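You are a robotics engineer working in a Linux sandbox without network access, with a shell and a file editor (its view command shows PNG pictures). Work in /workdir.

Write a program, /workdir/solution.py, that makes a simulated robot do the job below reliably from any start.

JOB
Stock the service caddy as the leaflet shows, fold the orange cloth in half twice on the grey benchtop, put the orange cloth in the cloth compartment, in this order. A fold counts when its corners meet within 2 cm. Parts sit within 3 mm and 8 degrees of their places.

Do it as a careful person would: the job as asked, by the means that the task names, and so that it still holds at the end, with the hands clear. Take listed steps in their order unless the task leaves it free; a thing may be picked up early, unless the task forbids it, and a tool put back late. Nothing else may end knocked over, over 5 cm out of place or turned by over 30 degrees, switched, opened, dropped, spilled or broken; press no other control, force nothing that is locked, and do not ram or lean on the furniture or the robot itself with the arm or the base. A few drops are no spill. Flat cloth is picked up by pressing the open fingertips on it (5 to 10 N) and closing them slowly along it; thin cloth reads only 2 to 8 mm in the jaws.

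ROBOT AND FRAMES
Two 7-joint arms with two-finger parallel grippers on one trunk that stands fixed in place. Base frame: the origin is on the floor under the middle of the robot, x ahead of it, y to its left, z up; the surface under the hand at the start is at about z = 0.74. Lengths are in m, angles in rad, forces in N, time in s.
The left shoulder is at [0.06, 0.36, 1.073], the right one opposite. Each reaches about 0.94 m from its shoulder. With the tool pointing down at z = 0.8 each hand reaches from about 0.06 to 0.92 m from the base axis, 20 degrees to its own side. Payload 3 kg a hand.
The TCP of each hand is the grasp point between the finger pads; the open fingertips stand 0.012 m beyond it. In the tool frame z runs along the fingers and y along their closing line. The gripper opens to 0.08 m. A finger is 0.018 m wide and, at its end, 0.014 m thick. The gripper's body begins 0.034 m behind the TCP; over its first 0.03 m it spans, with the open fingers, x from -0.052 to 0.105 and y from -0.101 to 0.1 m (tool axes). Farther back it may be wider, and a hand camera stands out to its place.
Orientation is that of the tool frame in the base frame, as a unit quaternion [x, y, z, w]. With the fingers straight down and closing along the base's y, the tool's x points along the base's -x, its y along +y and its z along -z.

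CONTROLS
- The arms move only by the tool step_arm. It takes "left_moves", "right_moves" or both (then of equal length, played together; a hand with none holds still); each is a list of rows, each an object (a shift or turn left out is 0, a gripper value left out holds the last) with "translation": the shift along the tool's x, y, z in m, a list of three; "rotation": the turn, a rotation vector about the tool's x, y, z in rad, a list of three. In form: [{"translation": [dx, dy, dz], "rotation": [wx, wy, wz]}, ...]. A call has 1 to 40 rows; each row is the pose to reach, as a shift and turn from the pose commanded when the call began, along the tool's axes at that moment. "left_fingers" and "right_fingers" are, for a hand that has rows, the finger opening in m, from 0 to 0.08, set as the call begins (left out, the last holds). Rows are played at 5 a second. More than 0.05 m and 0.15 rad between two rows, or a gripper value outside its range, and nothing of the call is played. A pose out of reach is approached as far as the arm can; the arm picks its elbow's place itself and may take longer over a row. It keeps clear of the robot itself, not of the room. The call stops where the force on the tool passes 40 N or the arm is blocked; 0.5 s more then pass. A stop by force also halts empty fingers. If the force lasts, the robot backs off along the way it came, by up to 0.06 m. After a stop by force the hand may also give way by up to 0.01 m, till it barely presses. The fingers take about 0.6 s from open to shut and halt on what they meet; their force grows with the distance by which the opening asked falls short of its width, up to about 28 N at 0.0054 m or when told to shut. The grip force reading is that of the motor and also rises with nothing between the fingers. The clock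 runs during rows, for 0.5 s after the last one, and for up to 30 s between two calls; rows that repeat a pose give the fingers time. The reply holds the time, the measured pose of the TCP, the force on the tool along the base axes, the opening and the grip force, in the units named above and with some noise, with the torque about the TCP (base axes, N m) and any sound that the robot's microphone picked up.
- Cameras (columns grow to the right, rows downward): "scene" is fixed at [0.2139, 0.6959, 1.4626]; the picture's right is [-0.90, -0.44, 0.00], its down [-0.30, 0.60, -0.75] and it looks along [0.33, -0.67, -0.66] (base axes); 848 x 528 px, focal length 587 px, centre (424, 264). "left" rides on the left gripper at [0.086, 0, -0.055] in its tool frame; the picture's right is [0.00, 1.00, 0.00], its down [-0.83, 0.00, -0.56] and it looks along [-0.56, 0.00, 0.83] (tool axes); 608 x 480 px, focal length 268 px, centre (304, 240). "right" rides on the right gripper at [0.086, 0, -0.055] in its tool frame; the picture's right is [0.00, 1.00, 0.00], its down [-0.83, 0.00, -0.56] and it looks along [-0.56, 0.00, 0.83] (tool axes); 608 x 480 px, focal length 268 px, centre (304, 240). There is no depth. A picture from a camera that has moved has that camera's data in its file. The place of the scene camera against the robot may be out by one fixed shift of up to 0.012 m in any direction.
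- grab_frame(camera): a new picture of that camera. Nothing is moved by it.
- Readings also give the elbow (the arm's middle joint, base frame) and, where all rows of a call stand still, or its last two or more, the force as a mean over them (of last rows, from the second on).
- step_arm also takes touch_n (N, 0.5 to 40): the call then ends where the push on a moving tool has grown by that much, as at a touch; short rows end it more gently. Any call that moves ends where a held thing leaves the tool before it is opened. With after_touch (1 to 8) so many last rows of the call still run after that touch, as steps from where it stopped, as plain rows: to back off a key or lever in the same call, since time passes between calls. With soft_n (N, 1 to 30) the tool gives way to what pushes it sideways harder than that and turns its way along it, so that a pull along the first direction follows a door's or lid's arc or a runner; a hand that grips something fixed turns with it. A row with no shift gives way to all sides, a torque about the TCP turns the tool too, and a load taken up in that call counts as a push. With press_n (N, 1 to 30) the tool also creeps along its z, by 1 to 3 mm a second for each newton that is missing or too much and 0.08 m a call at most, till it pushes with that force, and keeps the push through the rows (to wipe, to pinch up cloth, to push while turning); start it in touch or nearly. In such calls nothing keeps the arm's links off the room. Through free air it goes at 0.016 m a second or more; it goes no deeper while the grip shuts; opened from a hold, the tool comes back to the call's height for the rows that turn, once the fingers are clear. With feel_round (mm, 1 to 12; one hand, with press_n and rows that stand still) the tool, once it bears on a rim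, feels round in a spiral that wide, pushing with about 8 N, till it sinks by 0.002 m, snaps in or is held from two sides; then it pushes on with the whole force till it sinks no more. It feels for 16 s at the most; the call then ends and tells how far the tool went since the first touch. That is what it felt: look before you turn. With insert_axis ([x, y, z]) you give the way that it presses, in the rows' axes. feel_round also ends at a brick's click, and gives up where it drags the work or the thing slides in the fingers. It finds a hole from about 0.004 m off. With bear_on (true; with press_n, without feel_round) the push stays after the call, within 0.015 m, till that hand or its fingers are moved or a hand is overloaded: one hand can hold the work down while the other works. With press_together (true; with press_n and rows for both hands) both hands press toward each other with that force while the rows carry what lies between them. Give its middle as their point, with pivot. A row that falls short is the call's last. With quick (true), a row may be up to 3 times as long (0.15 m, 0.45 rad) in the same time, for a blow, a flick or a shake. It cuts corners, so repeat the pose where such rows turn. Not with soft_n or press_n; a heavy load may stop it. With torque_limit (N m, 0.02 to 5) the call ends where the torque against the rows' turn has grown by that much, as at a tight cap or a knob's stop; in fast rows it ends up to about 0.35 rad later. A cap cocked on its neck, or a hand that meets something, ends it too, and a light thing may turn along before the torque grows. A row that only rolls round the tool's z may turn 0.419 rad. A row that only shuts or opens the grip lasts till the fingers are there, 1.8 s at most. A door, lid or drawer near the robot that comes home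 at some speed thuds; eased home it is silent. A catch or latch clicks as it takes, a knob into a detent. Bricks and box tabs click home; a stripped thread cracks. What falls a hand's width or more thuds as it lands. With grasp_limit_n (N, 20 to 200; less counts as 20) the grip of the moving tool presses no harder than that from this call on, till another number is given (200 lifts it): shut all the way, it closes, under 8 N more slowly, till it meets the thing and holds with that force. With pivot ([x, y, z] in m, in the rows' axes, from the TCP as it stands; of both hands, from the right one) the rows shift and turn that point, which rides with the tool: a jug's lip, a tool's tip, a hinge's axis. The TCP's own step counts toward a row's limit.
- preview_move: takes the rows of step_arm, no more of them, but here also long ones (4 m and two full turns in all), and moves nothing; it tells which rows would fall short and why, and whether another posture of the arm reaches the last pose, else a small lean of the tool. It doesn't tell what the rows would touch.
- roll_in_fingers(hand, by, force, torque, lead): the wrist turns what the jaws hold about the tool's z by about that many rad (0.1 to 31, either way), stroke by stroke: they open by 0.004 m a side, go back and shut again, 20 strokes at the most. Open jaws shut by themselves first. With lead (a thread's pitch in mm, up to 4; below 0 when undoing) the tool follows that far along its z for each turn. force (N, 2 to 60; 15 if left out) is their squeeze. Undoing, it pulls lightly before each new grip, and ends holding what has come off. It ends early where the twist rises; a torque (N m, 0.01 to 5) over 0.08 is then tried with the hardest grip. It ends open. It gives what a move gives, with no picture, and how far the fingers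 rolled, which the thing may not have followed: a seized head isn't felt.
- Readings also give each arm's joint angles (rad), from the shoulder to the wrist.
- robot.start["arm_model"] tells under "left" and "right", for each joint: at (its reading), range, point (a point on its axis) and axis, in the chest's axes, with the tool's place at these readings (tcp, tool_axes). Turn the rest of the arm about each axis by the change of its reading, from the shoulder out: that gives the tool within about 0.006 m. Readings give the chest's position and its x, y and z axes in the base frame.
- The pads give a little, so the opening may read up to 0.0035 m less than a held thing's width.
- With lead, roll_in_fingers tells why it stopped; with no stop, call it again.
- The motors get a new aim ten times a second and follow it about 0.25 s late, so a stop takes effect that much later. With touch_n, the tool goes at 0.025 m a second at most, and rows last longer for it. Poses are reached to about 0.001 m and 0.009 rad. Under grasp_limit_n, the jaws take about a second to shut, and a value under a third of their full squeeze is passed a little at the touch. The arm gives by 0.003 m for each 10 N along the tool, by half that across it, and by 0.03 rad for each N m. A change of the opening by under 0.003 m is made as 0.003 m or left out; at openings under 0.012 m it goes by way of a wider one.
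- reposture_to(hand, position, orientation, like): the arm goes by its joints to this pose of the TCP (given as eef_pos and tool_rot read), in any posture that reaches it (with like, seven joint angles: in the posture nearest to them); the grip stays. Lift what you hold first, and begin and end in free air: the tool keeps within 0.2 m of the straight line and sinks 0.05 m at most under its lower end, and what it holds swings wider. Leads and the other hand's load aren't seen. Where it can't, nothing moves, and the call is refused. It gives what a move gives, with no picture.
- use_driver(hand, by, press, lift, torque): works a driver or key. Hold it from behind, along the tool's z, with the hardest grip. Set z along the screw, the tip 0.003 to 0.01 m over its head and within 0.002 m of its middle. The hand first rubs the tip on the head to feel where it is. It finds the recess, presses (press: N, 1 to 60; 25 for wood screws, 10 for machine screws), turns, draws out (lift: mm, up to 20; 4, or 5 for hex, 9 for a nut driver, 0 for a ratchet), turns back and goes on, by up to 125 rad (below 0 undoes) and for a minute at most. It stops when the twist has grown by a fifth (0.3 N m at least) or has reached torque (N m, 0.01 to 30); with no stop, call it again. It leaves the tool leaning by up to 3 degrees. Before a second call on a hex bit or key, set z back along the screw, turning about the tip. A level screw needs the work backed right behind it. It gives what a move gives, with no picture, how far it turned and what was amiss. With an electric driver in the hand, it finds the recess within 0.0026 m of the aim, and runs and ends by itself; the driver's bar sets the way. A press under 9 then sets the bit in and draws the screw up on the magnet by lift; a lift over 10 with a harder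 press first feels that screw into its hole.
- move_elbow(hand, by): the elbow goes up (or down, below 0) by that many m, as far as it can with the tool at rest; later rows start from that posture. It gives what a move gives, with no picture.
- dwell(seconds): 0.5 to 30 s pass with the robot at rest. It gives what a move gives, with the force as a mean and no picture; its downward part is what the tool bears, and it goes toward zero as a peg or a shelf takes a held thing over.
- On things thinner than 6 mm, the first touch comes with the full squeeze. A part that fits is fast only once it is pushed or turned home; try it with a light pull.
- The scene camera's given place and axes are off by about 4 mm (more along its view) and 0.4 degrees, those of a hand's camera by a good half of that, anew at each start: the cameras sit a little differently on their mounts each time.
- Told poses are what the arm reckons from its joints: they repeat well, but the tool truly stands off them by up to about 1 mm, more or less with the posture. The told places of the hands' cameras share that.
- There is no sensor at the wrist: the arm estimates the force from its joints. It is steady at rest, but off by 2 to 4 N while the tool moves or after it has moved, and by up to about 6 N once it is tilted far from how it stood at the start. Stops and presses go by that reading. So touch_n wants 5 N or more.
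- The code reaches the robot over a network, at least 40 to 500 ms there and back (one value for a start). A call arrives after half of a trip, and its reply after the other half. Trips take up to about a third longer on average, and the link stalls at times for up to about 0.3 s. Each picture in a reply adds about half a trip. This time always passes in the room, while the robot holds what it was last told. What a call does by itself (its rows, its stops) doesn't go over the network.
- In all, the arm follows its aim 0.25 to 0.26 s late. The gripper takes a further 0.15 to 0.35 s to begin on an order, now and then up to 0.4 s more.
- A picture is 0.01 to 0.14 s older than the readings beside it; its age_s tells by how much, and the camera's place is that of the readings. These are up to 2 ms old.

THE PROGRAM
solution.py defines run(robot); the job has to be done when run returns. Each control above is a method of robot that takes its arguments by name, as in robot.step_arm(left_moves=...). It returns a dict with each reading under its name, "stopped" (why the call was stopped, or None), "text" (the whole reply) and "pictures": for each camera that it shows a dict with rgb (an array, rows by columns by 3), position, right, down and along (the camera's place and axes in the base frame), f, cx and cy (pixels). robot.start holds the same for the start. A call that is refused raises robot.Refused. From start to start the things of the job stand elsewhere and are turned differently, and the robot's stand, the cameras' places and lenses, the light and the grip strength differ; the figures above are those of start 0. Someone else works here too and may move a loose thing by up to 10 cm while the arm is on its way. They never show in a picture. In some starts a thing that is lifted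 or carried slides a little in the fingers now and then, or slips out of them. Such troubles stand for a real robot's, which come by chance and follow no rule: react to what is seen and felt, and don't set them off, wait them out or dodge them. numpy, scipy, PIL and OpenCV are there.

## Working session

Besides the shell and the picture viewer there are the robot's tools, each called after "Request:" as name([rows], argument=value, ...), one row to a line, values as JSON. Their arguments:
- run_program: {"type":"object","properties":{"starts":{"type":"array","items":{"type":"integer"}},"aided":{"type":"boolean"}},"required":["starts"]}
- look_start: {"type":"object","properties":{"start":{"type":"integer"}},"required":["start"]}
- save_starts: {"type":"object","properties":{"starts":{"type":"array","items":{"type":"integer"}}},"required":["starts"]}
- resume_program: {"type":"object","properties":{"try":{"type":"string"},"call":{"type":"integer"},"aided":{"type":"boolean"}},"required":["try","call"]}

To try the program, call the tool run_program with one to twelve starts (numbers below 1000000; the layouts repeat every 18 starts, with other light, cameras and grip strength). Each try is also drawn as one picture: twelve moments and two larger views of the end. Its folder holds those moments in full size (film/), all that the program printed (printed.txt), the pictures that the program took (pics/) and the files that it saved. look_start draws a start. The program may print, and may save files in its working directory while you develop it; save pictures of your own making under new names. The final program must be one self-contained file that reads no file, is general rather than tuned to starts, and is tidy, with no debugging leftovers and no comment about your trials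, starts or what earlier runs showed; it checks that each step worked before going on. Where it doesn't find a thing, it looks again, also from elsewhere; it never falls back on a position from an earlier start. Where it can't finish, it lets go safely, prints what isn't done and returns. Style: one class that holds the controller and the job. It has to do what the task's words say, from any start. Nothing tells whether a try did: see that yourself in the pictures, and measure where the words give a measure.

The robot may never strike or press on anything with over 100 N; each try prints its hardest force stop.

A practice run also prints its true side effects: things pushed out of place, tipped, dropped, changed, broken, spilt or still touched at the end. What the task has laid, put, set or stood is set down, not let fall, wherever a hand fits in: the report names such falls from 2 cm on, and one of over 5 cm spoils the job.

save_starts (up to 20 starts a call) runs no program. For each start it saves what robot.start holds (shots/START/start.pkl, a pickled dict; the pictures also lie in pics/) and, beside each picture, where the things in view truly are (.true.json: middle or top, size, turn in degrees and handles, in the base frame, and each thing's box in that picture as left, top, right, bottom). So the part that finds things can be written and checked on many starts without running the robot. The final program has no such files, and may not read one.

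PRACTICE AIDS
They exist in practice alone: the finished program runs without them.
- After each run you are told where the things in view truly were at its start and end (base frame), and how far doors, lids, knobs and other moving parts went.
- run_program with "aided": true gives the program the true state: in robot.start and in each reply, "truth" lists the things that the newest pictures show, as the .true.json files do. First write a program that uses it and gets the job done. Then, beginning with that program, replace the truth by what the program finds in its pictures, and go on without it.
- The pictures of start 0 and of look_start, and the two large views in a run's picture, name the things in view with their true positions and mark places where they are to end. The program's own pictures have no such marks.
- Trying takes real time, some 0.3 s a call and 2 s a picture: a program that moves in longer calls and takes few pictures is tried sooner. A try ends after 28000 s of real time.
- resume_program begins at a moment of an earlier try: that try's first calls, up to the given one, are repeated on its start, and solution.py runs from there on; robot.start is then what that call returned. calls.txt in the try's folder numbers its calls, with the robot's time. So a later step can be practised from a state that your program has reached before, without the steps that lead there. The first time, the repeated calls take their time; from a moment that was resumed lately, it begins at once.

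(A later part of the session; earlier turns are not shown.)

Request:
run_program(starts=[31,32,33,34,35,36,37,38,39,40,41,42], aided=true)

```text
start 31: the program ran to its end; ended at 1051 s after 416 calls; force stops 0; side effects: wiper is still touched; picture: runs/056_start31/film.png
truly, at the start (base frame, m): white cleaner bottle middle [0.524, 0.124, 0.776], turned 32.0 degrees; black battery pack middle [0.442, 0.254, 0.769], turned -33.0 degrees; green screw tube middle [0.736, 0.278, 0.769], turned -114.0 degrees; brown oil bottle middle [0.641, 0.257, 0.77], turned -160.0 degrees; yellow grease pot middle [0.655, 0.166, 0.76], turned -95.0 degrees; purple fuse box middle [0.478, 0.174, 0.76], turned -76.0 degrees; blue servo tester middle [0.686, 0.095, 0.767], turned -151.0 degrees; red horn box middle [0.459, 0.068, 0.761], turned 132.0 degrees; orange cloth middle [0.525, -0.131, 0.755], its own corners [[0.613, -0.072, 0.742], [0.577, -0.158, 0.741], [0.498, -0.189, 0.741], [0.435, -0.054, 0.741]], 32% lying open; grey benchtop top [0.693, -0.075, 0.74], turned -90.0 degrees; cloth compartment top [0.546, -0.353, 0.744], turned -90.0 degrees; service caddy middle [0.605, -0.353, 0.752], turned -90.0 degrees; service caddy leaflet middle [0.883, 0.003, 0.873], turned -89.0 degrees
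truly, at the end (base frame, m): white cleaner bottle middle [0.733, -0.281, 0.78], turned -96.0 degrees; black battery pack middle [0.733, -0.329, 0.773], turned 90.0 degrees; green screw tube middle [0.733, -0.376, 0.773], turned -63.0 degrees; brown oil bottle middle [0.734, -0.423, 0.774], turned -107.0 degrees; yellow grease pot middle [0.671, -0.282, 0.764], turned -82.0 degrees; purple fuse box middle [0.671, -0.329, 0.764], turned -89.0 degrees; blue servo tester middle [0.671, -0.376, 0.771], turned -90.0 degrees; red horn box middle [0.671, -0.422, 0.765], turned -90.0 degrees; orange cloth middle [0.568, 0.168, 0.745], its own corners [[0.63, 0.156, 0.753], [0.559, 0.252, 0.743], [0.641, 0.068, 0.741], [0.521, 0.04, 0.743]], 37% lying open; grey benchtop top [0.693, -0.075, 0.74], turned -90.0 degrees; cloth compartment top [0.546, -0.352, 0.744], turned -90.0 degrees; service caddy leaflet middle [0.883, 0.003, 0.873], turned -89.0 degrees; service caddy middle [0.605, -0.352, 0.752], turned -90.0 degrees
EXC TimeoutError('cap')

start 32: the program ran to its end; ended at 1051 s after 440 calls; force stops 8, the hardest at 40 N; side effects: wiper is still touched; picture: runs/056_start32/film.png
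truly, at the start (base frame, m): white cleaner bottle middle [0.476, 0.104, 0.776], turned -54.0 degrees; black battery pack middle [0.368, 0.134, 0.769], turned -161.0 degrees; green screw tube middle [0.488, 0.059, 0.769], turned -1.0 degrees; brown oil bottle middle [0.299, 0.126, 0.77], turned -2.0 degrees; yellow grease pot middle [0.381, -0.027, 0.76], turned -87.0 degrees; purple fuse box middle [0.32, -0.047, 0.76], turned 45.0 degrees; blue servo tester middle [0.569, 0.179, 0.767], turned 94.0 degrees; red horn box middle [0.561, 0.111, 0.761], turned -123.0 degrees; orange cloth middle [0.359, -0.193, 0.758], its own corners [[0.442, -0.164, 0.742], [0.387, -0.232, 0.741], [0.307, -0.224, 0.753], [0.371, -0.137, 0.741]], 21% lying open; grey benchtop top [0.543, -0.175, 0.74], turned -90.0 degrees; cloth compartment top [0.396, -0.453, 0.744], turned -90.0 degrees; service caddy leaflet middle [0.697, -0.092, 0.873], turned -88.0 degrees; service caddy middle [0.455, -0.453, 0.752], turned -90.0 degrees
truly, at the end (base frame, m): yellow grease pot middle [0.525, -0.4, 0.764], turned -69.0 degrees; purple fuse box middle [0.525, -0.447, 0.764], turned 88.0 degrees; blue servo tester middle [0.523, -0.494, 0.771], turned 88.0 degrees; red horn box middle [0.521, -0.541, 0.765], turned -92.0 degrees; orange cloth middle [0.487, 0.002, 0.748], its own corners [[0.52, 0.153, 0.741], [0.341, 0.058, 0.74], [0.497, -0.128, 0.75], [0.464, -0.11, 0.741]], 41% lying open; grey benchtop top [0.543, -0.175, 0.74], turned -90.0 degrees; service caddy leaflet middle [0.697, -0.092, 0.873], turned -88.0 degrees
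truly, parts that move: door lever turns from 0 (shut) to 40 (open) degrees: -0 at the start, -0 to -0 on the way, -0 at the end
EXC TimeoutError('cap')

start 33: the program ran to its end; ended at 1054 s after 399 calls; force stops 7, the hardest at 40 N; side effects: wiper is still touched; picture: runs/056_start33/film.png
truly, at the start (base frame, m): white cleaner bottle middle [0.314, 0.111, 0.776], turned 168.0 degrees; black battery pack middle [0.349, 0.032, 0.769], turned 47.0 degrees; green screw tube middle [0.527, 0.232, 0.769], turned -10.0 degrees; brown oil bottle middle [0.449, 0.154, 0.77], turned 178.0 degrees; yellow grease pot middle [0.591, 0.276, 0.76], turned -130.0 degrees; purple fuse box middle [0.684, 0.246, 0.76], turned -55.0 degrees; blue servo tester middle [0.475, 0.284, 0.767], turned -95.0 degrees; red horn box middle [0.519, 0.112, 0.761], turned -47.0 degrees; orange cloth middle [0.504, -0.032, 0.754], its own corners [[0.571, 0.043, 0.741], [0.529, -0.07, 0.741], [0.458, -0.056, 0.778], [0.561, 0.014, 0.742]], 24% lying open; grey benchtop top [0.542, -0.075, 0.74], turned -90.0 degrees; cloth compartment top [0.396, -0.353, 0.744], turned -90.0 degrees; service caddy middle [0.455, -0.353, 0.752], turned -90.0 degrees; service caddy leaflet middle [0.722, -0.013, 0.873], turned -91.0 degrees
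truly, at the end (base frame, m): orange cloth middle [0.373, 0.043, 1.001], its own corners [[0.408, 0.095, 1.067], [0.417, 0.129, 0.942], [0.379, -0.037, 0.845], [0.4, -0.105, 1.097]], 18% lying open; grey benchtop top [0.542, -0.075, 0.74], turned -90.0 degrees; service caddy leaflet middle [0.722, -0.013, 0.873], turned -91.0 degrees; service caddy middle [0.455, -0.353, 0.752], turned -90.0 degrees
EXC TimeoutError('cap')

start 34: the program ran to its end; ended at 240 s after 114 calls; force stops 0; side effects: caddy grease is still touched; picture: runs/056_start34/film.png
truly, at the start (base frame, m): white cleaner bottle middle [0.777, 0.244, 0.776], turned 81.0 degrees; black battery pack middle [0.719, 0.025, 0.769], turned 140.0 degrees; green screw tube middle [0.602, 0.112, 0.769], turned -13.0 degrees; brown oil bottle middle [0.569, 0.244, 0.77], turned 129.0 degrees; yellow grease pot middle [0.889, 0.235, 0.76], turned -57.0 degrees; purple fuse box middle [0.487, 0.254, 0.76], turned 45.0 degrees; blue servo tester middle [0.482, 0.171, 0.767], turned 153.0 degrees; red horn box middle [0.571, 0.182, 0.761], turned 55.0 degrees; orange cloth middle [0.578, -0.039, 0.757], its own corners [[0.685, -0.031, 0.743], [0.628, -0.085, 0.741], [0.532, -0.07, 0.741], [0.58, 0.049, 0.743]], 26% lying open; grey benchtop top [0.692, -0.075, 0.74], turned -90.0 degrees; cloth compartment top [0.546, -0.353, 0.744], turned -90.0 degrees; service caddy middle [0.605, -0.353, 0.752], turned -90.0 degrees
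truly, at the end (base frame, m): white cleaner bottle middle [0.733, -0.283, 0.78], turned 147.0 degrees; black battery pack middle [0.733, -0.33, 0.773], turned -90.0 degrees; green screw tube middle [0.732, -0.377, 0.773], turned 53.0 degrees; brown oil bottle middle [0.733, -0.424, 0.774], turned -146.0 degrees; yellow grease pot middle [0.525, -0.148, 1.069], turned -12.0 degrees; blue servo tester middle [0.482, 0.171, 0.767], turned 153.0 degrees; red horn box middle [0.571, 0.182, 0.761], turned 55.0 degrees; orange cloth middle [0.578, -0.039, 0.757], its own corners [[0.685, -0.031, 0.743], [0.628, -0.085, 0.741], [0.532, -0.07, 0.741], [0.58, 0.049, 0.743]], 26% lying open; grey benchtop top [0.692, -0.075, 0.74], turned -90.0 degrees; cloth compartment top [0.545, -0.353, 0.744], turned -90.0 degrees; service caddy middle [0.605, -0.353, 0.752], turned -90.0 degrees; teal t-shirt middle [0.605, -0.721, 0.779], its own corners (two of the hem, then the upper outer ends) [[0.6, -0.802, 0.746], [0.582, -0.726, 0.745], [0.703, -0.705, 0.745], [0.532, -0.782, 0.747]], the middle of its top edge [0.658, -0.629, 0.746], 17% lying open; white basket middle [0.615, -0.73, 0.78], turned 0.0 degrees; service caddy leaflet middle [0.857, -0.018, 0.873], turned -88.0 degrees
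truly, parts that move: door lever turns from 0 (shut) to 40 (open) degrees: -0 at the start, -0 to -0 on the way, -0 at the end
EXC RuntimeError('no place can be reached for the yellow grease pot')

start 35: the program ran to its end; ended at 1053 s after 465 calls; force stops 2, the hardest at 40 N; side effects: wiper is still touched; picture: runs/056_start35/film.png
truly, at the start (base frame, m): white cleaner bottle middle [0.703, 0.238, 0.776], turned -40.0 degrees; black battery pack middle [0.556, 0.091, 0.769], turned 62.0 degrees; green screw tube middle [0.508, 0.196, 0.769], turned 67.0 degrees; brown oil bottle middle [0.56, 0.314, 0.77], turned 122.0 degrees; yellow grease pot middle [0.766, 0.261, 0.76], turned -78.0 degrees; purple fuse box middle [0.531, 0.146, 0.76], turned -118.0 degrees; blue servo tester middle [0.714, 0.047, 0.767], turned -60.0 degrees; red horn box middle [0.694, 0.126, 0.761], turned 161.0 degrees; orange cloth middle [0.509, -0.018, 0.755], its own corners [[0.628, -0.036, 0.741], [0.552, -0.079, 0.741], [0.472, -0.027, 0.741], [0.493, 0.09, 0.749]], 31% lying open; grey benchtop top [0.692, -0.075, 0.74], turned -90.0 degrees; cloth compartment top [0.546, -0.353, 0.744], turned -90.0 degrees; service caddy middle [0.605, -0.353, 0.752], turned -90.0 degrees; service caddy leaflet middle [0.881, -0.025, 0.873], turned -90.0 degrees
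truly, at the end (base frame, m): white cleaner bottle middle [0.734, -0.282, 0.78], turned 14.0 degrees; black battery pack middle [0.734, -0.329, 0.773], turned 90.0 degrees; green screw tube middle [0.733, -0.376, 0.773], turned 81.0 degrees; brown oil bottle middle [0.733, -0.422, 0.774], turned 172.0 degrees; yellow grease pot middle [0.672, -0.282, 0.764], turned -71.0 degrees; purple fuse box middle [0.672, -0.329, 0.764], turned -89.0 degrees; blue servo tester middle [0.672, -0.376, 0.771], turned 90.0 degrees; red horn box middle [0.672, -0.424, 0.765], turned -90.0 degrees; orange cloth middle [0.561, 0.218, 0.746], its own corners [[0.465, 0.07, 0.741], [0.528, 0.105, 0.742], [0.672, 0.263, 0.741], [0.46, 0.359, 0.737]], 56% lying open; grey benchtop top [0.692, -0.075, 0.74], turned -90.0 degrees; cloth compartment top [0.546, -0.353, 0.744], turned -90.0 degrees; service caddy leaflet middle [0.881, -0.025, 0.873], turned -90.0 degrees; service caddy middle [0.605, -0.353, 0.752], turned -90.0 degrees
truly, parts that move: door lever turns from 0 (shut) to 40 (open) degrees: -0 at the start, -0 to -0 on the way, -0 at the end
EXC TimeoutError('cap')

start 36: the program ran to its end; ended at 1052 s after 405 calls; force stops 1, the hardest at 40 N; side effects: none; picture: runs/056_start36/film.png
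truly, at the start (base frame, m): white cleaner bottle middle [0.739, 0.281, 0.776], turned -87.0 degrees; black battery pack middle [0.481, 0.227, 0.769], turned -85.0 degrees; green screw tube middle [0.579, 0.274, 0.769], turned -154.0 degrees; brown oil bottle middle [0.428, 0.224, 0.77], turned -32.0 degrees; yellow grease pot middle [0.646, 0.204, 0.76], turned 83.0 degrees; purple fuse box middle [0.45, 0.021, 0.76], turned -17.0 degrees; blue servo tester middle [0.528, 0.068, 0.767], turned 132.0 degrees; red horn box middle [0.642, 0.092, 0.761], turned 133.0 degrees; orange cloth middle [0.563, -0.093, 0.757], its own corners [[0.652, -0.069, 0.741], [0.584, -0.128, 0.74], [0.512, -0.116, 0.777], [0.596, -0.026, 0.746]], 22% lying open; grey benchtop top [0.643, -0.075, 0.74], turned -90.0 degrees; cloth compartment top [0.496, -0.353, 0.744], turned -90.0 degrees; service caddy middle [0.555, -0.353, 0.752], turned -90.0 degrees; service caddy leaflet middle [0.8, -0.012, 0.873], turned -92.0 degrees
truly, at the end (base frame, m): white cleaner bottle middle [0.684, -0.282, 0.78], turned -26.0 degrees; black battery pack middle [0.683, -0.33, 0.773], turned -90.0 degrees; green screw tube middle [0.683, -0.376, 0.773], turned -106.0 degrees; brown oil bottle middle [0.683, -0.423, 0.774], turned 23.0 degrees; yellow grease pot middle [0.621, -0.282, 0.764], turned 162.0 degrees; purple fuse box middle [0.622, -0.33, 0.764], turned 91.0 degrees; blue servo tester middle [0.622, -0.376, 0.771], turned -89.0 degrees; red horn box middle [0.622, -0.424, 0.765], turned -90.0 degrees; orange cloth middle [0.484, -0.34, 0.747], its own corners [[0.415, -0.269, 0.75], [0.426, -0.268, 0.762], [0.42, -0.268, 0.745], [0.413, -0.268, 0.745]], 27% lying open; grey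 benchtop top [0.643, -0.075, 0.74], turned -90.0 degrees; cloth compartment top [0.496, -0.353, 0.744], turned -90.0 degrees; service caddy middle [0.555, -0.353, 0.752], turned -90.0 degrees; teal t-shirt middle [0.555, -0.721, 0.779], its own corners (two of the hem, then the upper outer ends) [[0.551, -0.801, 0.746], [0.533, -0.726, 0.745], [0.654, -0.704, 0.745], [0.482, -0.782, 0.747]], the middle of its top edge [0.608, -0.629, 0.746], 17% lying open; white basket middle [0.565, -0.73, 0.78], turned 0.0 degrees
EXC TimeoutError('cap')

start 37: the program ran to its end; ended at 1055 s after 454 calls; force stops 0; side effects: wiper is still touched; picture: runs/056_start37/film.png
truly, at the start (base frame, m): white cleaner bottle middle [0.459, 0.33, 0.776], turned 22.0 degrees; black battery pack middle [0.608, 0.088, 0.769], turned -7.0 degrees; green screw tube middle [0.844, 0.235, 0.769], turned 165.0 degrees; brown oil bottle middle [0.642, 0.3, 0.77], turned 80.0 degrees; yellow grease pot middle [0.79, 0.235, 0.76], turned -88.0 degrees; purple fuse box middle [0.491, 0.055, 0.76], turned -73.0 degrees; blue servo tester middle [0.677, 0.07, 0.767], turned -146.0 degrees; red horn box middle [0.649, 0.129, 0.761], turned -15.0 degrees; orange cloth middle [0.601, -0.024, 0.759], its own corners [[0.705, -0.006, 0.743], [0.648, -0.066, 0.741], [0.545, -0.014, 0.741], [0.658, 0.034, 0.756]], 24% lying open; grey benchtop top [0.692, -0.075, 0.74], turned -90.0 degrees; cloth compartment top [0.546, -0.353, 0.744], turned -90.0 degrees; service caddy middle [0.605, -0.353, 0.752], turned -90.0 degrees; service caddy leaflet middle [0.879, -0.04, 0.873], turned -91.0 degrees
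truly, at the end (base frame, m): white cleaner bottle middle [0.733, -0.282, 0.78], turned 70.0 degrees; black battery pack middle [0.734, -0.329, 0.773], turned 90.0 degrees; green screw tube middle [0.733, -0.377, 0.773], turned -113.0 degrees; brown oil bottle middle [0.734, -0.424, 0.774], turned 130.0 degrees; yellow grease pot middle [0.671, -0.283, 0.764], turned -81.0 degrees; purple fuse box middle [0.671, -0.33, 0.764], turned -90.0 degrees; blue servo tester middle [0.672, -0.377, 0.771], turned -90.0 degrees; red horn box middle [0.672, -0.424, 0.765], turned 90.0 degrees; orange cloth middle [0.558, 0.047, 1.023], its own corners [[0.527, -0.072, 1.058], [0.559, -0.064, 0.994], [0.551, 0.147, 0.952], [0.566, 0.115, 0.939]], 17% lying open; grey benchtop top [0.692, -0.075, 0.74], turned -90.0 degrees; cloth compartment top [0.546, -0.353, 0.744], turned -90.0 degrees; service caddy leaflet middle [0.879, -0.04, 0.873], turned -91.0 degrees; service caddy middle [0.606, -0.353, 0.752], turned -90.0 degrees
EXC TimeoutError('cap')

start 38: the program ran to its end; ended at 1056 s after 445 calls; force stops 6, the hardest at 40 N; side effects: wiper is still touched; picture: runs/056_start38/film.png
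truly, at the start (base frame, m): white cleaner bottle middle [0.696, 0.245, 0.776], turned 138.0 degrees; black battery pack middle [0.511, 0.242, 0.769], turned 169.0 degrees; green screw tube middle [0.355, 0.042, 0.769], turned -119.0 degrees; brown oil bottle middle [0.385, 0.148, 0.77], turned 63.0 degrees; yellow grease pot middle [0.623, 0.245, 0.76], turned 83.0 degrees; purple fuse box middle [0.318, 0.204, 0.76], turned 102.0 degrees; blue servo tester middle [0.418, 0.062, 0.767], turned 125.0 degrees; red horn box middle [0.446, 0.188, 0.761], turned 44.0 degrees; orange cloth middle [0.41, -0.131, 0.758], its own corners [[0.507, -0.075, 0.741], [0.454, -0.155, 0.741], [0.361, -0.137, 0.765], [0.436, -0.07, 0.761]], 23% lying open; grey benchtop top [0.542, -0.125, 0.74], turned -90.0 degrees; cloth compartment top [0.396, -0.403, 0.744], turned -90.0 degrees; service caddy middle [0.455, -0.403, 0.752], turned -90.0 degrees; service caddy leaflet middle [0.652, -0.067, 0.873], turned -91.0 degrees
truly, at the end (base frame, m): orange cloth middle [0.418, 0.003, 0.745], its own corners [[0.447, 0.148, 0.747], [0.451, -0.124, 0.741], [0.324, -0.161, 0.741], [0.286, 0.129, 0.741]], 68% lying open; grey benchtop top [0.542, -0.125, 0.74], turned -90.0 degrees; cloth compartment top [0.396, -0.404, 0.744], turned -90.0 degrees; service caddy leaflet middle [0.652, -0.067, 0.873], turned -91.0 degrees; service caddy middle [0.455, -0.404, 0.752], turned -90.0 degrees
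truly, parts that move: door lever turns from 0 (shut) to 40 (open) degrees: -0 at the start, -0 to -0 on the way, -0 at the end
EXC TimeoutError('cap')

start 39: the program ran to its end; ended at 1052 s after 445 calls; force stops 0; side effects: none; picture: runs/056_start39/film.png
truly, at the start (base frame, m): white cleaner bottle middle [0.561, 0.075, 0.776], turned -81.0 degrees; black battery pack middle [0.639, 0.124, 0.769], turned -73.0 degrees; green screw tube middle [0.499, 0.112, 0.769], turned -136.0 degrees; brown oil bottle middle [0.42, 0.155, 0.77], turned 130.0 degrees; yellow grease pot middle [0.674, 0.216, 0.76], turned 134.0 degrees; purple fuse box middle [0.406, 0.245, 0.76], turned 25.0 degrees; red horn box middle [0.558, 0.161, 0.761], turned -144.0 degrees; orange cloth middle [0.413, -0.063, 0.762], its own corners [[0.515, -0.057, 0.741], [0.438, -0.114, 0.741], [0.381, -0.103, 0.741], [0.415, 0.014, 0.746]], 24% lying open; grey benchtop top [0.592, -0.125, 0.74], turned -90.0 degrees; cloth compartment top [0.446, -0.403, 0.744], turned -90.0 degrees; service caddy middle [0.505, -0.403, 0.752], turned -90.0 degrees; service caddy leaflet middle [0.777, -0.063, 0.873], turned -92.0 degrees
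truly, at the end (base frame, m): white cleaner bottle middle [0.633, -0.332, 0.78], turned -15.0 degrees; black battery pack middle [0.633, -0.38, 0.773], turned -90.0 degrees; green screw tube middle [0.633, -0.426, 0.773], turned -75.0 degrees; brown oil bottle middle [0.633, -0.473, 0.774], turned -173.0 degrees; yellow grease pot middle [0.57, -0.333, 0.764], turned 126.0 degrees; purple fuse box middle [0.571, -0.379, 0.764], turned 90.0 degrees; blue servo tester middle [0.57, -0.427, 0.771], turned 90.0 degrees; red horn box middle [0.571, -0.474, 0.765], turned -90.0 degrees; orange cloth middle [0.435, -0.391, 0.747], its own corners [[0.365, -0.318, 0.749], [0.367, -0.32, 0.748], [0.367, -0.317, 0.747], [0.377, -0.323, 0.762]], 26% lying open; grey benchtop top [0.592, -0.125, 0.74], turned -90.0 degrees; cloth compartment top [0.445, -0.403, 0.744], turned -90.0 degrees; service caddy leaflet middle [0.777, -0.063, 0.873], turned -92.0 degrees; service caddy middle [0.505, -0.403, 0.752], turned -90.0 degrees
EXC TimeoutError('cap')

start 40: the program ran to its end; ended at 1052 s after 417 calls; force stops 2, the hardest at 54 N; side effects: wiper is still touched; picture: runs/056_start40/film.png
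truly, at the start (base frame, m): white cleaner bottle middle [0.388, 0.097, 0.776], turned 80.0 degrees; black battery pack middle [0.663, 0.199, 0.769], turned 95.0 degrees; green screw tube middle [0.312, 0.223, 0.769], turned 31.0 degrees; brown oil bottle middle [0.49, 0.187, 0.77], turned -139.0 degrees; yellow grease pot middle [0.513, 0.105, 0.76], turned -59.0 degrees; purple fuse box middle [0.456, 0.128, 0.76], turned 144.0 degrees; blue servo tester middle [0.264, 0.255, 0.767], turned -75.0 degrees; red horn box middle [0.6, 0.226, 0.761], turned -58.0 degrees; orange cloth middle [0.364, -0.044, 0.758], its own corners [[0.476, -0.007, 0.741], [0.392, -0.078, 0.741], [0.278, -0.062, 0.741], [0.428, -0.013, 0.767]], 25% lying open; grey benchtop top [0.542, -0.125, 0.74], turned -90.0 degrees; cloth compartment top [0.396, -0.403, 0.744], turned -90.0 degrees; service caddy middle [0.455, -0.403, 0.752], turned -90.0 degrees; service caddy leaflet middle [0.729, -0.083, 0.873], turned -91.0 degrees
truly, at the end (base frame, m): white cleaner bottle middle [0.584, -0.333, 0.78], turned 137.0 degrees; black battery pack middle [0.584, -0.38, 0.773], turned -90.0 degrees; green screw tube middle [0.584, -0.428, 0.773], turned 97.0 degrees; brown oil bottle middle [0.584, -0.474, 0.774], turned -80.0 degrees; yellow grease pot middle [0.522, -0.333, 0.764], turned -42.0 degrees; purple fuse box middle [0.521, -0.381, 0.764], turned -90.0 degrees; blue servo tester middle [0.521, -0.427, 0.771], turned -90.0 degrees; red horn box middle [0.522, -0.474, 0.765], turned -90.0 degrees; orange cloth middle [0.411, -0.048, 0.871], its own corners [[0.403, -0.125, 0.82], [0.427, -0.1, 0.821], [0.373, -0.061, 0.792], [0.383, -0.092, 0.79]], 10% lying open; grey benchtop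 top [0.542, -0.125, 0.74], turned -90.0 degrees; service caddy leaflet middle [0.729, -0.083, 0.873], turned -91.0 degrees; service caddy middle [0.456, -0.404, 0.752], turned -90.0 degrees
truly, parts that move: door lever turns from 0 (shut) to 40 (open) degrees: -0 at the start, -0 to -0 on the way, -0 at the end
EXC TimeoutError('cap')

start 41: the program ran to its end; ended at 1054 s after 442 calls; force stops 0; side effects: none; picture: runs/056_start41/film.png
truly, at the start (base frame, m): white cleaner bottle middle [0.373, 0.054, 0.776], turned 152.0 degrees; black battery pack middle [0.698, 0.254, 0.769], turned 89.0 degrees; green screw tube middle [0.532, 0.179, 0.769], turned 71.0 degrees; brown oil bottle middle [0.423, 0.228, 0.77], turned -49.0 degrees; yellow grease pot middle [0.301, 0.086, 0.76], turned -54.0 degrees; purple fuse box middle [0.304, 0.007, 0.76], turned -100.0 degrees; blue servo tester middle [0.498, 0.258, 0.767], turned 123.0 degrees; red horn box middle [0.452, 0.111, 0.761], turned -155.0 degrees; orange cloth middle [0.389, -0.144, 0.761], its own corners [[0.489, -0.13, 0.741], [0.423, -0.193, 0.741], [0.333, -0.155, 0.743], [0.438, -0.104, 0.76]], 21% lying open; grey benchtop top [0.543, -0.125, 0.74], turned -90.0 degrees; service caddy leaflet middle [0.698, 0.0, 0.873], turned -88.0 degrees; service caddy middle [0.455, -0.403, 0.752], turned -90.0 degrees
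truly, at the end (base frame, m): black battery pack middle [0.584, -0.38, 0.773], turned 89.0 degrees; green screw tube middle [0.584, -0.427, 0.773], turned 133.0 degrees; brown oil bottle middle [0.584, -0.473, 0.774], turned 6.0 degrees; blue servo tester middle [0.522, -0.427, 0.771], turned 90.0 degrees; red horn box middle [0.522, -0.473, 0.765], turned -90.0 degrees; orange cloth middle [0.4, 0.177, 0.744], its own corners [[0.368, 0.316, 0.728], [0.377, 0.026, 0.741], [0.31, 0.035, 0.744], [0.325, 0.322, 0.72]], 52% lying open; grey benchtop top [0.543, -0.125, 0.74], turned -90.0 degrees; service caddy leaflet middle [0.698, 0.0, 0.873], turned -88.0 degrees
truly, parts that move: door lever turns from 0 (shut) to 40 (open) degrees: -0 at the start, -0 to -0 on the way, -0 at the end
EXC TimeoutError('cap')

start 42: the program ran to its end; ended at 1052 s after 426 calls; force stops 1, the hardest at 40 N; side effects: none; picture: runs/056_start42/film.png
truly, at the start (base frame, m): white cleaner bottle middle [0.643, -0.035, 0.776], turned 77.0 degrees; black battery pack middle [0.466, 0.133, 0.769], turned 58.0 degrees; green screw tube middle [0.551, 0.044, 0.769], turned -47.0 degrees; brown oil bottle middle [0.506, 0.009, 0.77], turned -7.0 degrees; yellow grease pot middle [0.687, 0.175, 0.76], turned 49.0 degrees; purple fuse box middle [0.628, 0.077, 0.76], turned -109.0 degrees; blue servo tester middle [0.448, -0.029, 0.767], turned -96.0 degrees; red horn box middle [0.581, 0.217, 0.761], turned 116.0 degrees; orange cloth middle [0.523, -0.141, 0.76], its own corners [[0.621, -0.098, 0.746], [0.566, -0.177, 0.741], [0.461, -0.163, 0.748], [0.514, -0.081, 0.743]], 22% lying open; grey benchtop top [0.642, -0.125, 0.74], turned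 -90.0 degrees; cloth compartment top [0.496, -0.403, 0.744], turned -90.0 degrees; service caddy middle [0.555, -0.403, 0.752], turned -90.0 degrees; service caddy leaflet middle [0.828, -0.076, 0.873], turned -89.0 degrees
truly, at the end (base frame, m): white cleaner bottle middle [0.683, -0.333, 0.78], turned 150.0 degrees; black battery pack middle [0.683, -0.379, 0.773], turned 90.0 degrees; green screw tube middle [0.683, -0.426, 0.773], turned 18.0 degrees; brown oil bottle middle [0.683, -0.473, 0.774], turned 59.0 degrees; yellow grease pot middle [0.621, -0.332, 0.764], turned 54.0 degrees; purple fuse box middle [0.621, -0.38, 0.764], turned -90.0 degrees; blue servo tester middle [0.621, -0.426, 0.771], turned -90.0 degrees; red horn box middle [0.62, -0.473, 0.765], turned 90.0 degrees; orange cloth middle [0.543, -0.053, 0.75], its own corners [[0.627, 0.114, 0.749], [0.481, -0.035, 0.741], [0.469, -0.224, 0.758], [0.471, 0.013, 0.764]], 41% lying open; grey benchtop top [0.642, -0.125, 0.74], turned -90.0 degrees; cloth compartment top [0.496, -0.403, 0.744], turned -90.0 degrees; service caddy leaflet middle [0.828, -0.076, 0.873], turned -89.0 degrees; service caddy middle [0.555, -0.403, 0.752], turned -90.0 degrees
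EXC TimeoutError('cap')
```

```bash
cd /workdir; python3 dev/cs.py '056_*' | sed -E 's/\|[0-9]+:/|/g; s/#s/s/g'
```

```text
31: t473 |.32 T |.37 P w82 s281 |.39 P s233 |.32 T |.25 P w65 s305 |.4 P s221 |.3 T w73 |.33 P s233 |.3 P s314 |.26 T |.41 P s253 |.42 P s324 |.31 T |.35 P w2 T1050
32: t278 |.21 T |.4 P w65 SLIP s281 |.34 P w265! s281 |.27 T |.31 P s222 |.7 M |.57 #F1 [[154,-20,28],[135,6,4]] none P STOP w0! STOP w22! s214 |.72 P s247 |.73 M |.7 #F1 [[158,-21,25],[178,3,9]] none P s228 |.83 M |.58 #F1 [[126,-72,8],[88,-13,0]] e18,-8,42,-1 l12,10,5,15 c5,4,9,8 H STOP s248 |.79 M |.56 #F1 [[58,-15,6],[-84,13,0]] none P STOP w208! s232 |.8 M w0 w0 nopinch |.75 H s258 |.85 M |.51 #F1 [[-56,1,12],[-24,-2,0]] none H s241 |.43 P w47 T1050
33: t335 |.24 T w0 |.29 P s318 |.49 P w24! s233 |.54 P STOP w24! s365 |.25 T w24! |.31 P w20! s292 |.64 H s258 |.84 M SHORT nofold_once KEEP |.25 P w72 s265 |.41 P w28! s217 |.61 P SLIP s292 nolay_out KEEP |.37 P w80 s378 |.41 P s198 |.35 T |.42 P w24! T1053
34: RuntimeError: no place can be reached for the yellow grease pot 
35: t332 |.31 T |.38 P s274 |.57 P s237 |.74 M w0 w0 nopinch |.7 H s259 |.97 Hv s258 |.94 M w0 w0 nopinch |.93 H s259 |.97 M |.57 #F1 [[-84,8,7],[-37,2,7]] e37,-27,21,0 l20,4,12,2 c13,3,1,2 P SLIP s257 nolay_out KEEP |.43 P s379 |.33 P s380 |.24 T |.25 P w70 w300! s256 |.23 P w211! s237 nolay_out KEEP |.34 P s378 |.23 P s225 |.75 M T1053
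36: t354 |.22 T |.51 P w317! w0 s269 |.46 P w0 w0 s193 |.67 P s179 |.59 P w0 s199 |.64 P s242 |.57 T |.39 P s334 |.42 P s240 |.66 M |.63 #F1 [[-5,-67,88],[248,-111,33]] none P s211 |.79 M |.5 #F1 [[0,4,2],[-4,7,1]] e0,1,-2,-14 l1,6,5,1 c3,3,1,5 #leaf 13 #w2.1 #j18 L20 |.27 #F2 [[4,-4,0],[9,-9,4],[11,1,18]] d13/21 e2,5,2,1 l2,2,6,4 c1,1,1,1 #leaf 6 #w2.6 #w2.6 T1052
37: t318 |.24 T |.36 P s322 |.46 P s241 |.8 M |.5 #F1 [[-1,-5,2],[-2,14,1]] e2,8,-2,-4 l1,12,8,5 c3,4,1,3 #leaf 17 #w2.2 #j14 L20 #j18 L20 |.26 #F2 [[2,6,1],[-3,-3,7],[-3,8,7]] d11/12 e4,7,-3,2 l4,3,4,2 c1,1,0,1 #leaf 13 #w2.9 #w2.5 #in e5,-0,-2,2 l3,2,1,2 c1,1,1,1 #STOWED + [[0,-2,1],[5,1,5],[-4,-1,6]] d9/9 out -6 |.26 T |.16 T |.16 T |.43 P w0 w70 s190 |.71 P s225 |.9 M |.5 #F1 [[2,-1,6],[2,-3,1]] e2,-7,0,-1 l1,6,7,3 c3,3,1,4 #leaf 14 #w2.2 #j16 L20 #j22 L20 |.27 #F2 [[1,-4,0],[6,2,0],[0,6,5]] d10/11 e6,-1,0,-0 l2,5,4,3 c1,1,1,1 #leaf 12 #w3.1 #w2.5 #in e2,10,-1,-1 l2,11,6,1 c2,5,1,1 #STOWED + [[4,1,0],[0,1,1],[17,16,5]] d23/24 out -20 |.26 T |.35 P s170 |.28 P T1055
38: t303 |.23 T |.38 P s321 |.39 P SLIP nohang nolay_out KEEP |.27 P s306 |.25 P s248 |.48 T |.32 P s326 |.28 P s223 |.64 H s259 |.78 M |.46 #F1 [[-44,15,1],[1,9,1]] none P STOP w0 s200 |.44 P s379 |.51 P s233 |.67 H STOP w14! w76 s257 |.77 M w0 w7 nopinch |.7 H w299! s258 |.69 M |.64 #F1 [[137,2,27],[176,4,3]] none P STOP w137! w7 s221 T1056
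39: t366 |.17 T |.37 P s380 |.41 P s233 |.61 H s258 |.95 M |.51 #F1 [[1,-5,11],[-4,-4,1]] e0,-4,-0,-2 l2,3,1,2 c2,2,2,2 #leaf 15 #w2.2 #j14 L20 #j23 L20 |.26 #F2 [[-3,-4,1],[-1,6,2],[3,2,16]] d10/17 e6,5,-2,-3 l2,2,2,1 c1,1,1,1 #leaf 18 #w3.2 #w2.5 #in e6,7,-3,2 l2,9,1,2 c2,1,1,1 #STOWED + [[-5,1,5],[4,1,6],[9,3,19]] d14/21 out -11 |.26 T |.37 P SLIP s314 nolay_out KEEP |.37 P s294 |.33 P s260 |.67 H s257 |.85 M |.5 #F1 [[0,14,7],[3,13,1]] e1,-1,-1,-14 l2,4,3,1 c3,2,1,2 #leaf 13 #w2.2 #j12 L20 #j23 L20 |.25 #F2 [[4,10,1],[4,-4,2],[9,13,20]] d18/25 e1,8,-1,-1 l3,1,2,0 c1,2,1,1 #leaf 19 #w3.1 #w2.5 #in e5,0,-3,5 l4,3,2,2 c1,1,1,1 #STOWED + [[0,-3,1],[-2,-1,2],[10,-6,15]] d13/19 out -9 T1052
40: t325 |.25 T |.45 P s249 |.8 M |.5 #F1 [[2,0,4],[-20,-3,5]] e1,-4,-3,-5 l2,6,4,4 c3,2,2,4 #leaf 13 #w2.1 #j13 L19 #j25 L19 |.26 #F2 [[-18,7,3],[-23,0,4],[-24,8,6]] d25/26 e-0,-4,4,-4 l1,2,4,5 c2,1,1,1 #leaf 12 STOP #w42.9 nostow |.26 T |.41 P s378 |.25 P s231 |.75 M |.52 #F1 [[-31,-23,21],[1,-31,4]] e4,4,-4,-10 l4,10,3,3 c7,4,1,5 #leaf 9 STOP #w44.7 nofold_again |.52 P s253 |.45 P s212 |.33 T |.32 P s259 |.77 Hv s259 |.9 M |.49 #F1 [[-18,-6,32],[4,16,0]] e-2,-10,-1,-4 l3,1,3,5 c2,2,1,3 #leaf 14 #w2.4 #j20 L21 |.25 #F2 [[3,19,0],[-5,22,0],[16,5,21]] d27/34 e4,6,-1,5 l4,4,5,2 c1,1,1,1 #leaf 13 #w2.4 #w2.1 T1052
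41: t328 |.21 T |.39 P s347 |.42 P w0 s216 |.71 M |.55 #F1 [[69,-62,22],[131,-2,23]] none H s246 |.73 M |.55 #F1 [[-77,-13,17],[-42,-24,1]] none H s247 |.72 M w0 w0 nopinch |.69 H s259 |.87 M |.52 #F1 [[-53,5,2],[-63,0,6]] none H s238 |.74 M w0 w0 nopinch |.72 H s258 |.84 M w0 w0 nopinch |.78 H s258 |.87 M |.46 #F1 [[-37,-3,9],[-3,12,0]] none H s239 |.74 M |.52 #F1 [[43,-6,8],[-67,9,3]] none Hv T1054
42: t365 |.22 T |.34 P w16! s233 |.47 P s169 |.52 P s210 |.78 M |.49 #F1 [[-6,-2,17],[-2,-4,1]] e-6,-0,2,-4 l3,5,5,4 c4,2,1,2 #leaf 19 #w2.4 #j12 L22 #j23 L22 |.26 #F2 [[1,-8,1],[-7,7,2],[1,1,9]] d17/17 e6,-0,2,4 l5,4,8,1 c1,1,1,2 #leaf 19 #w2.4 #w2.4 #in e4,15,-1,6 l3,14,3,2 c1,4,1,1 #STOWED - [[-8,-3,0],[3,6,0],[5,12,3]] d20/20 out -14 |.27 T nohang |.27 T w72 |.3 P s237 |.32 P s289 |.54 P s206 |.51 P s354 |.24 T |.39 P s213 |.79 P SLIP nohang nolay_out KEEP T1051
```

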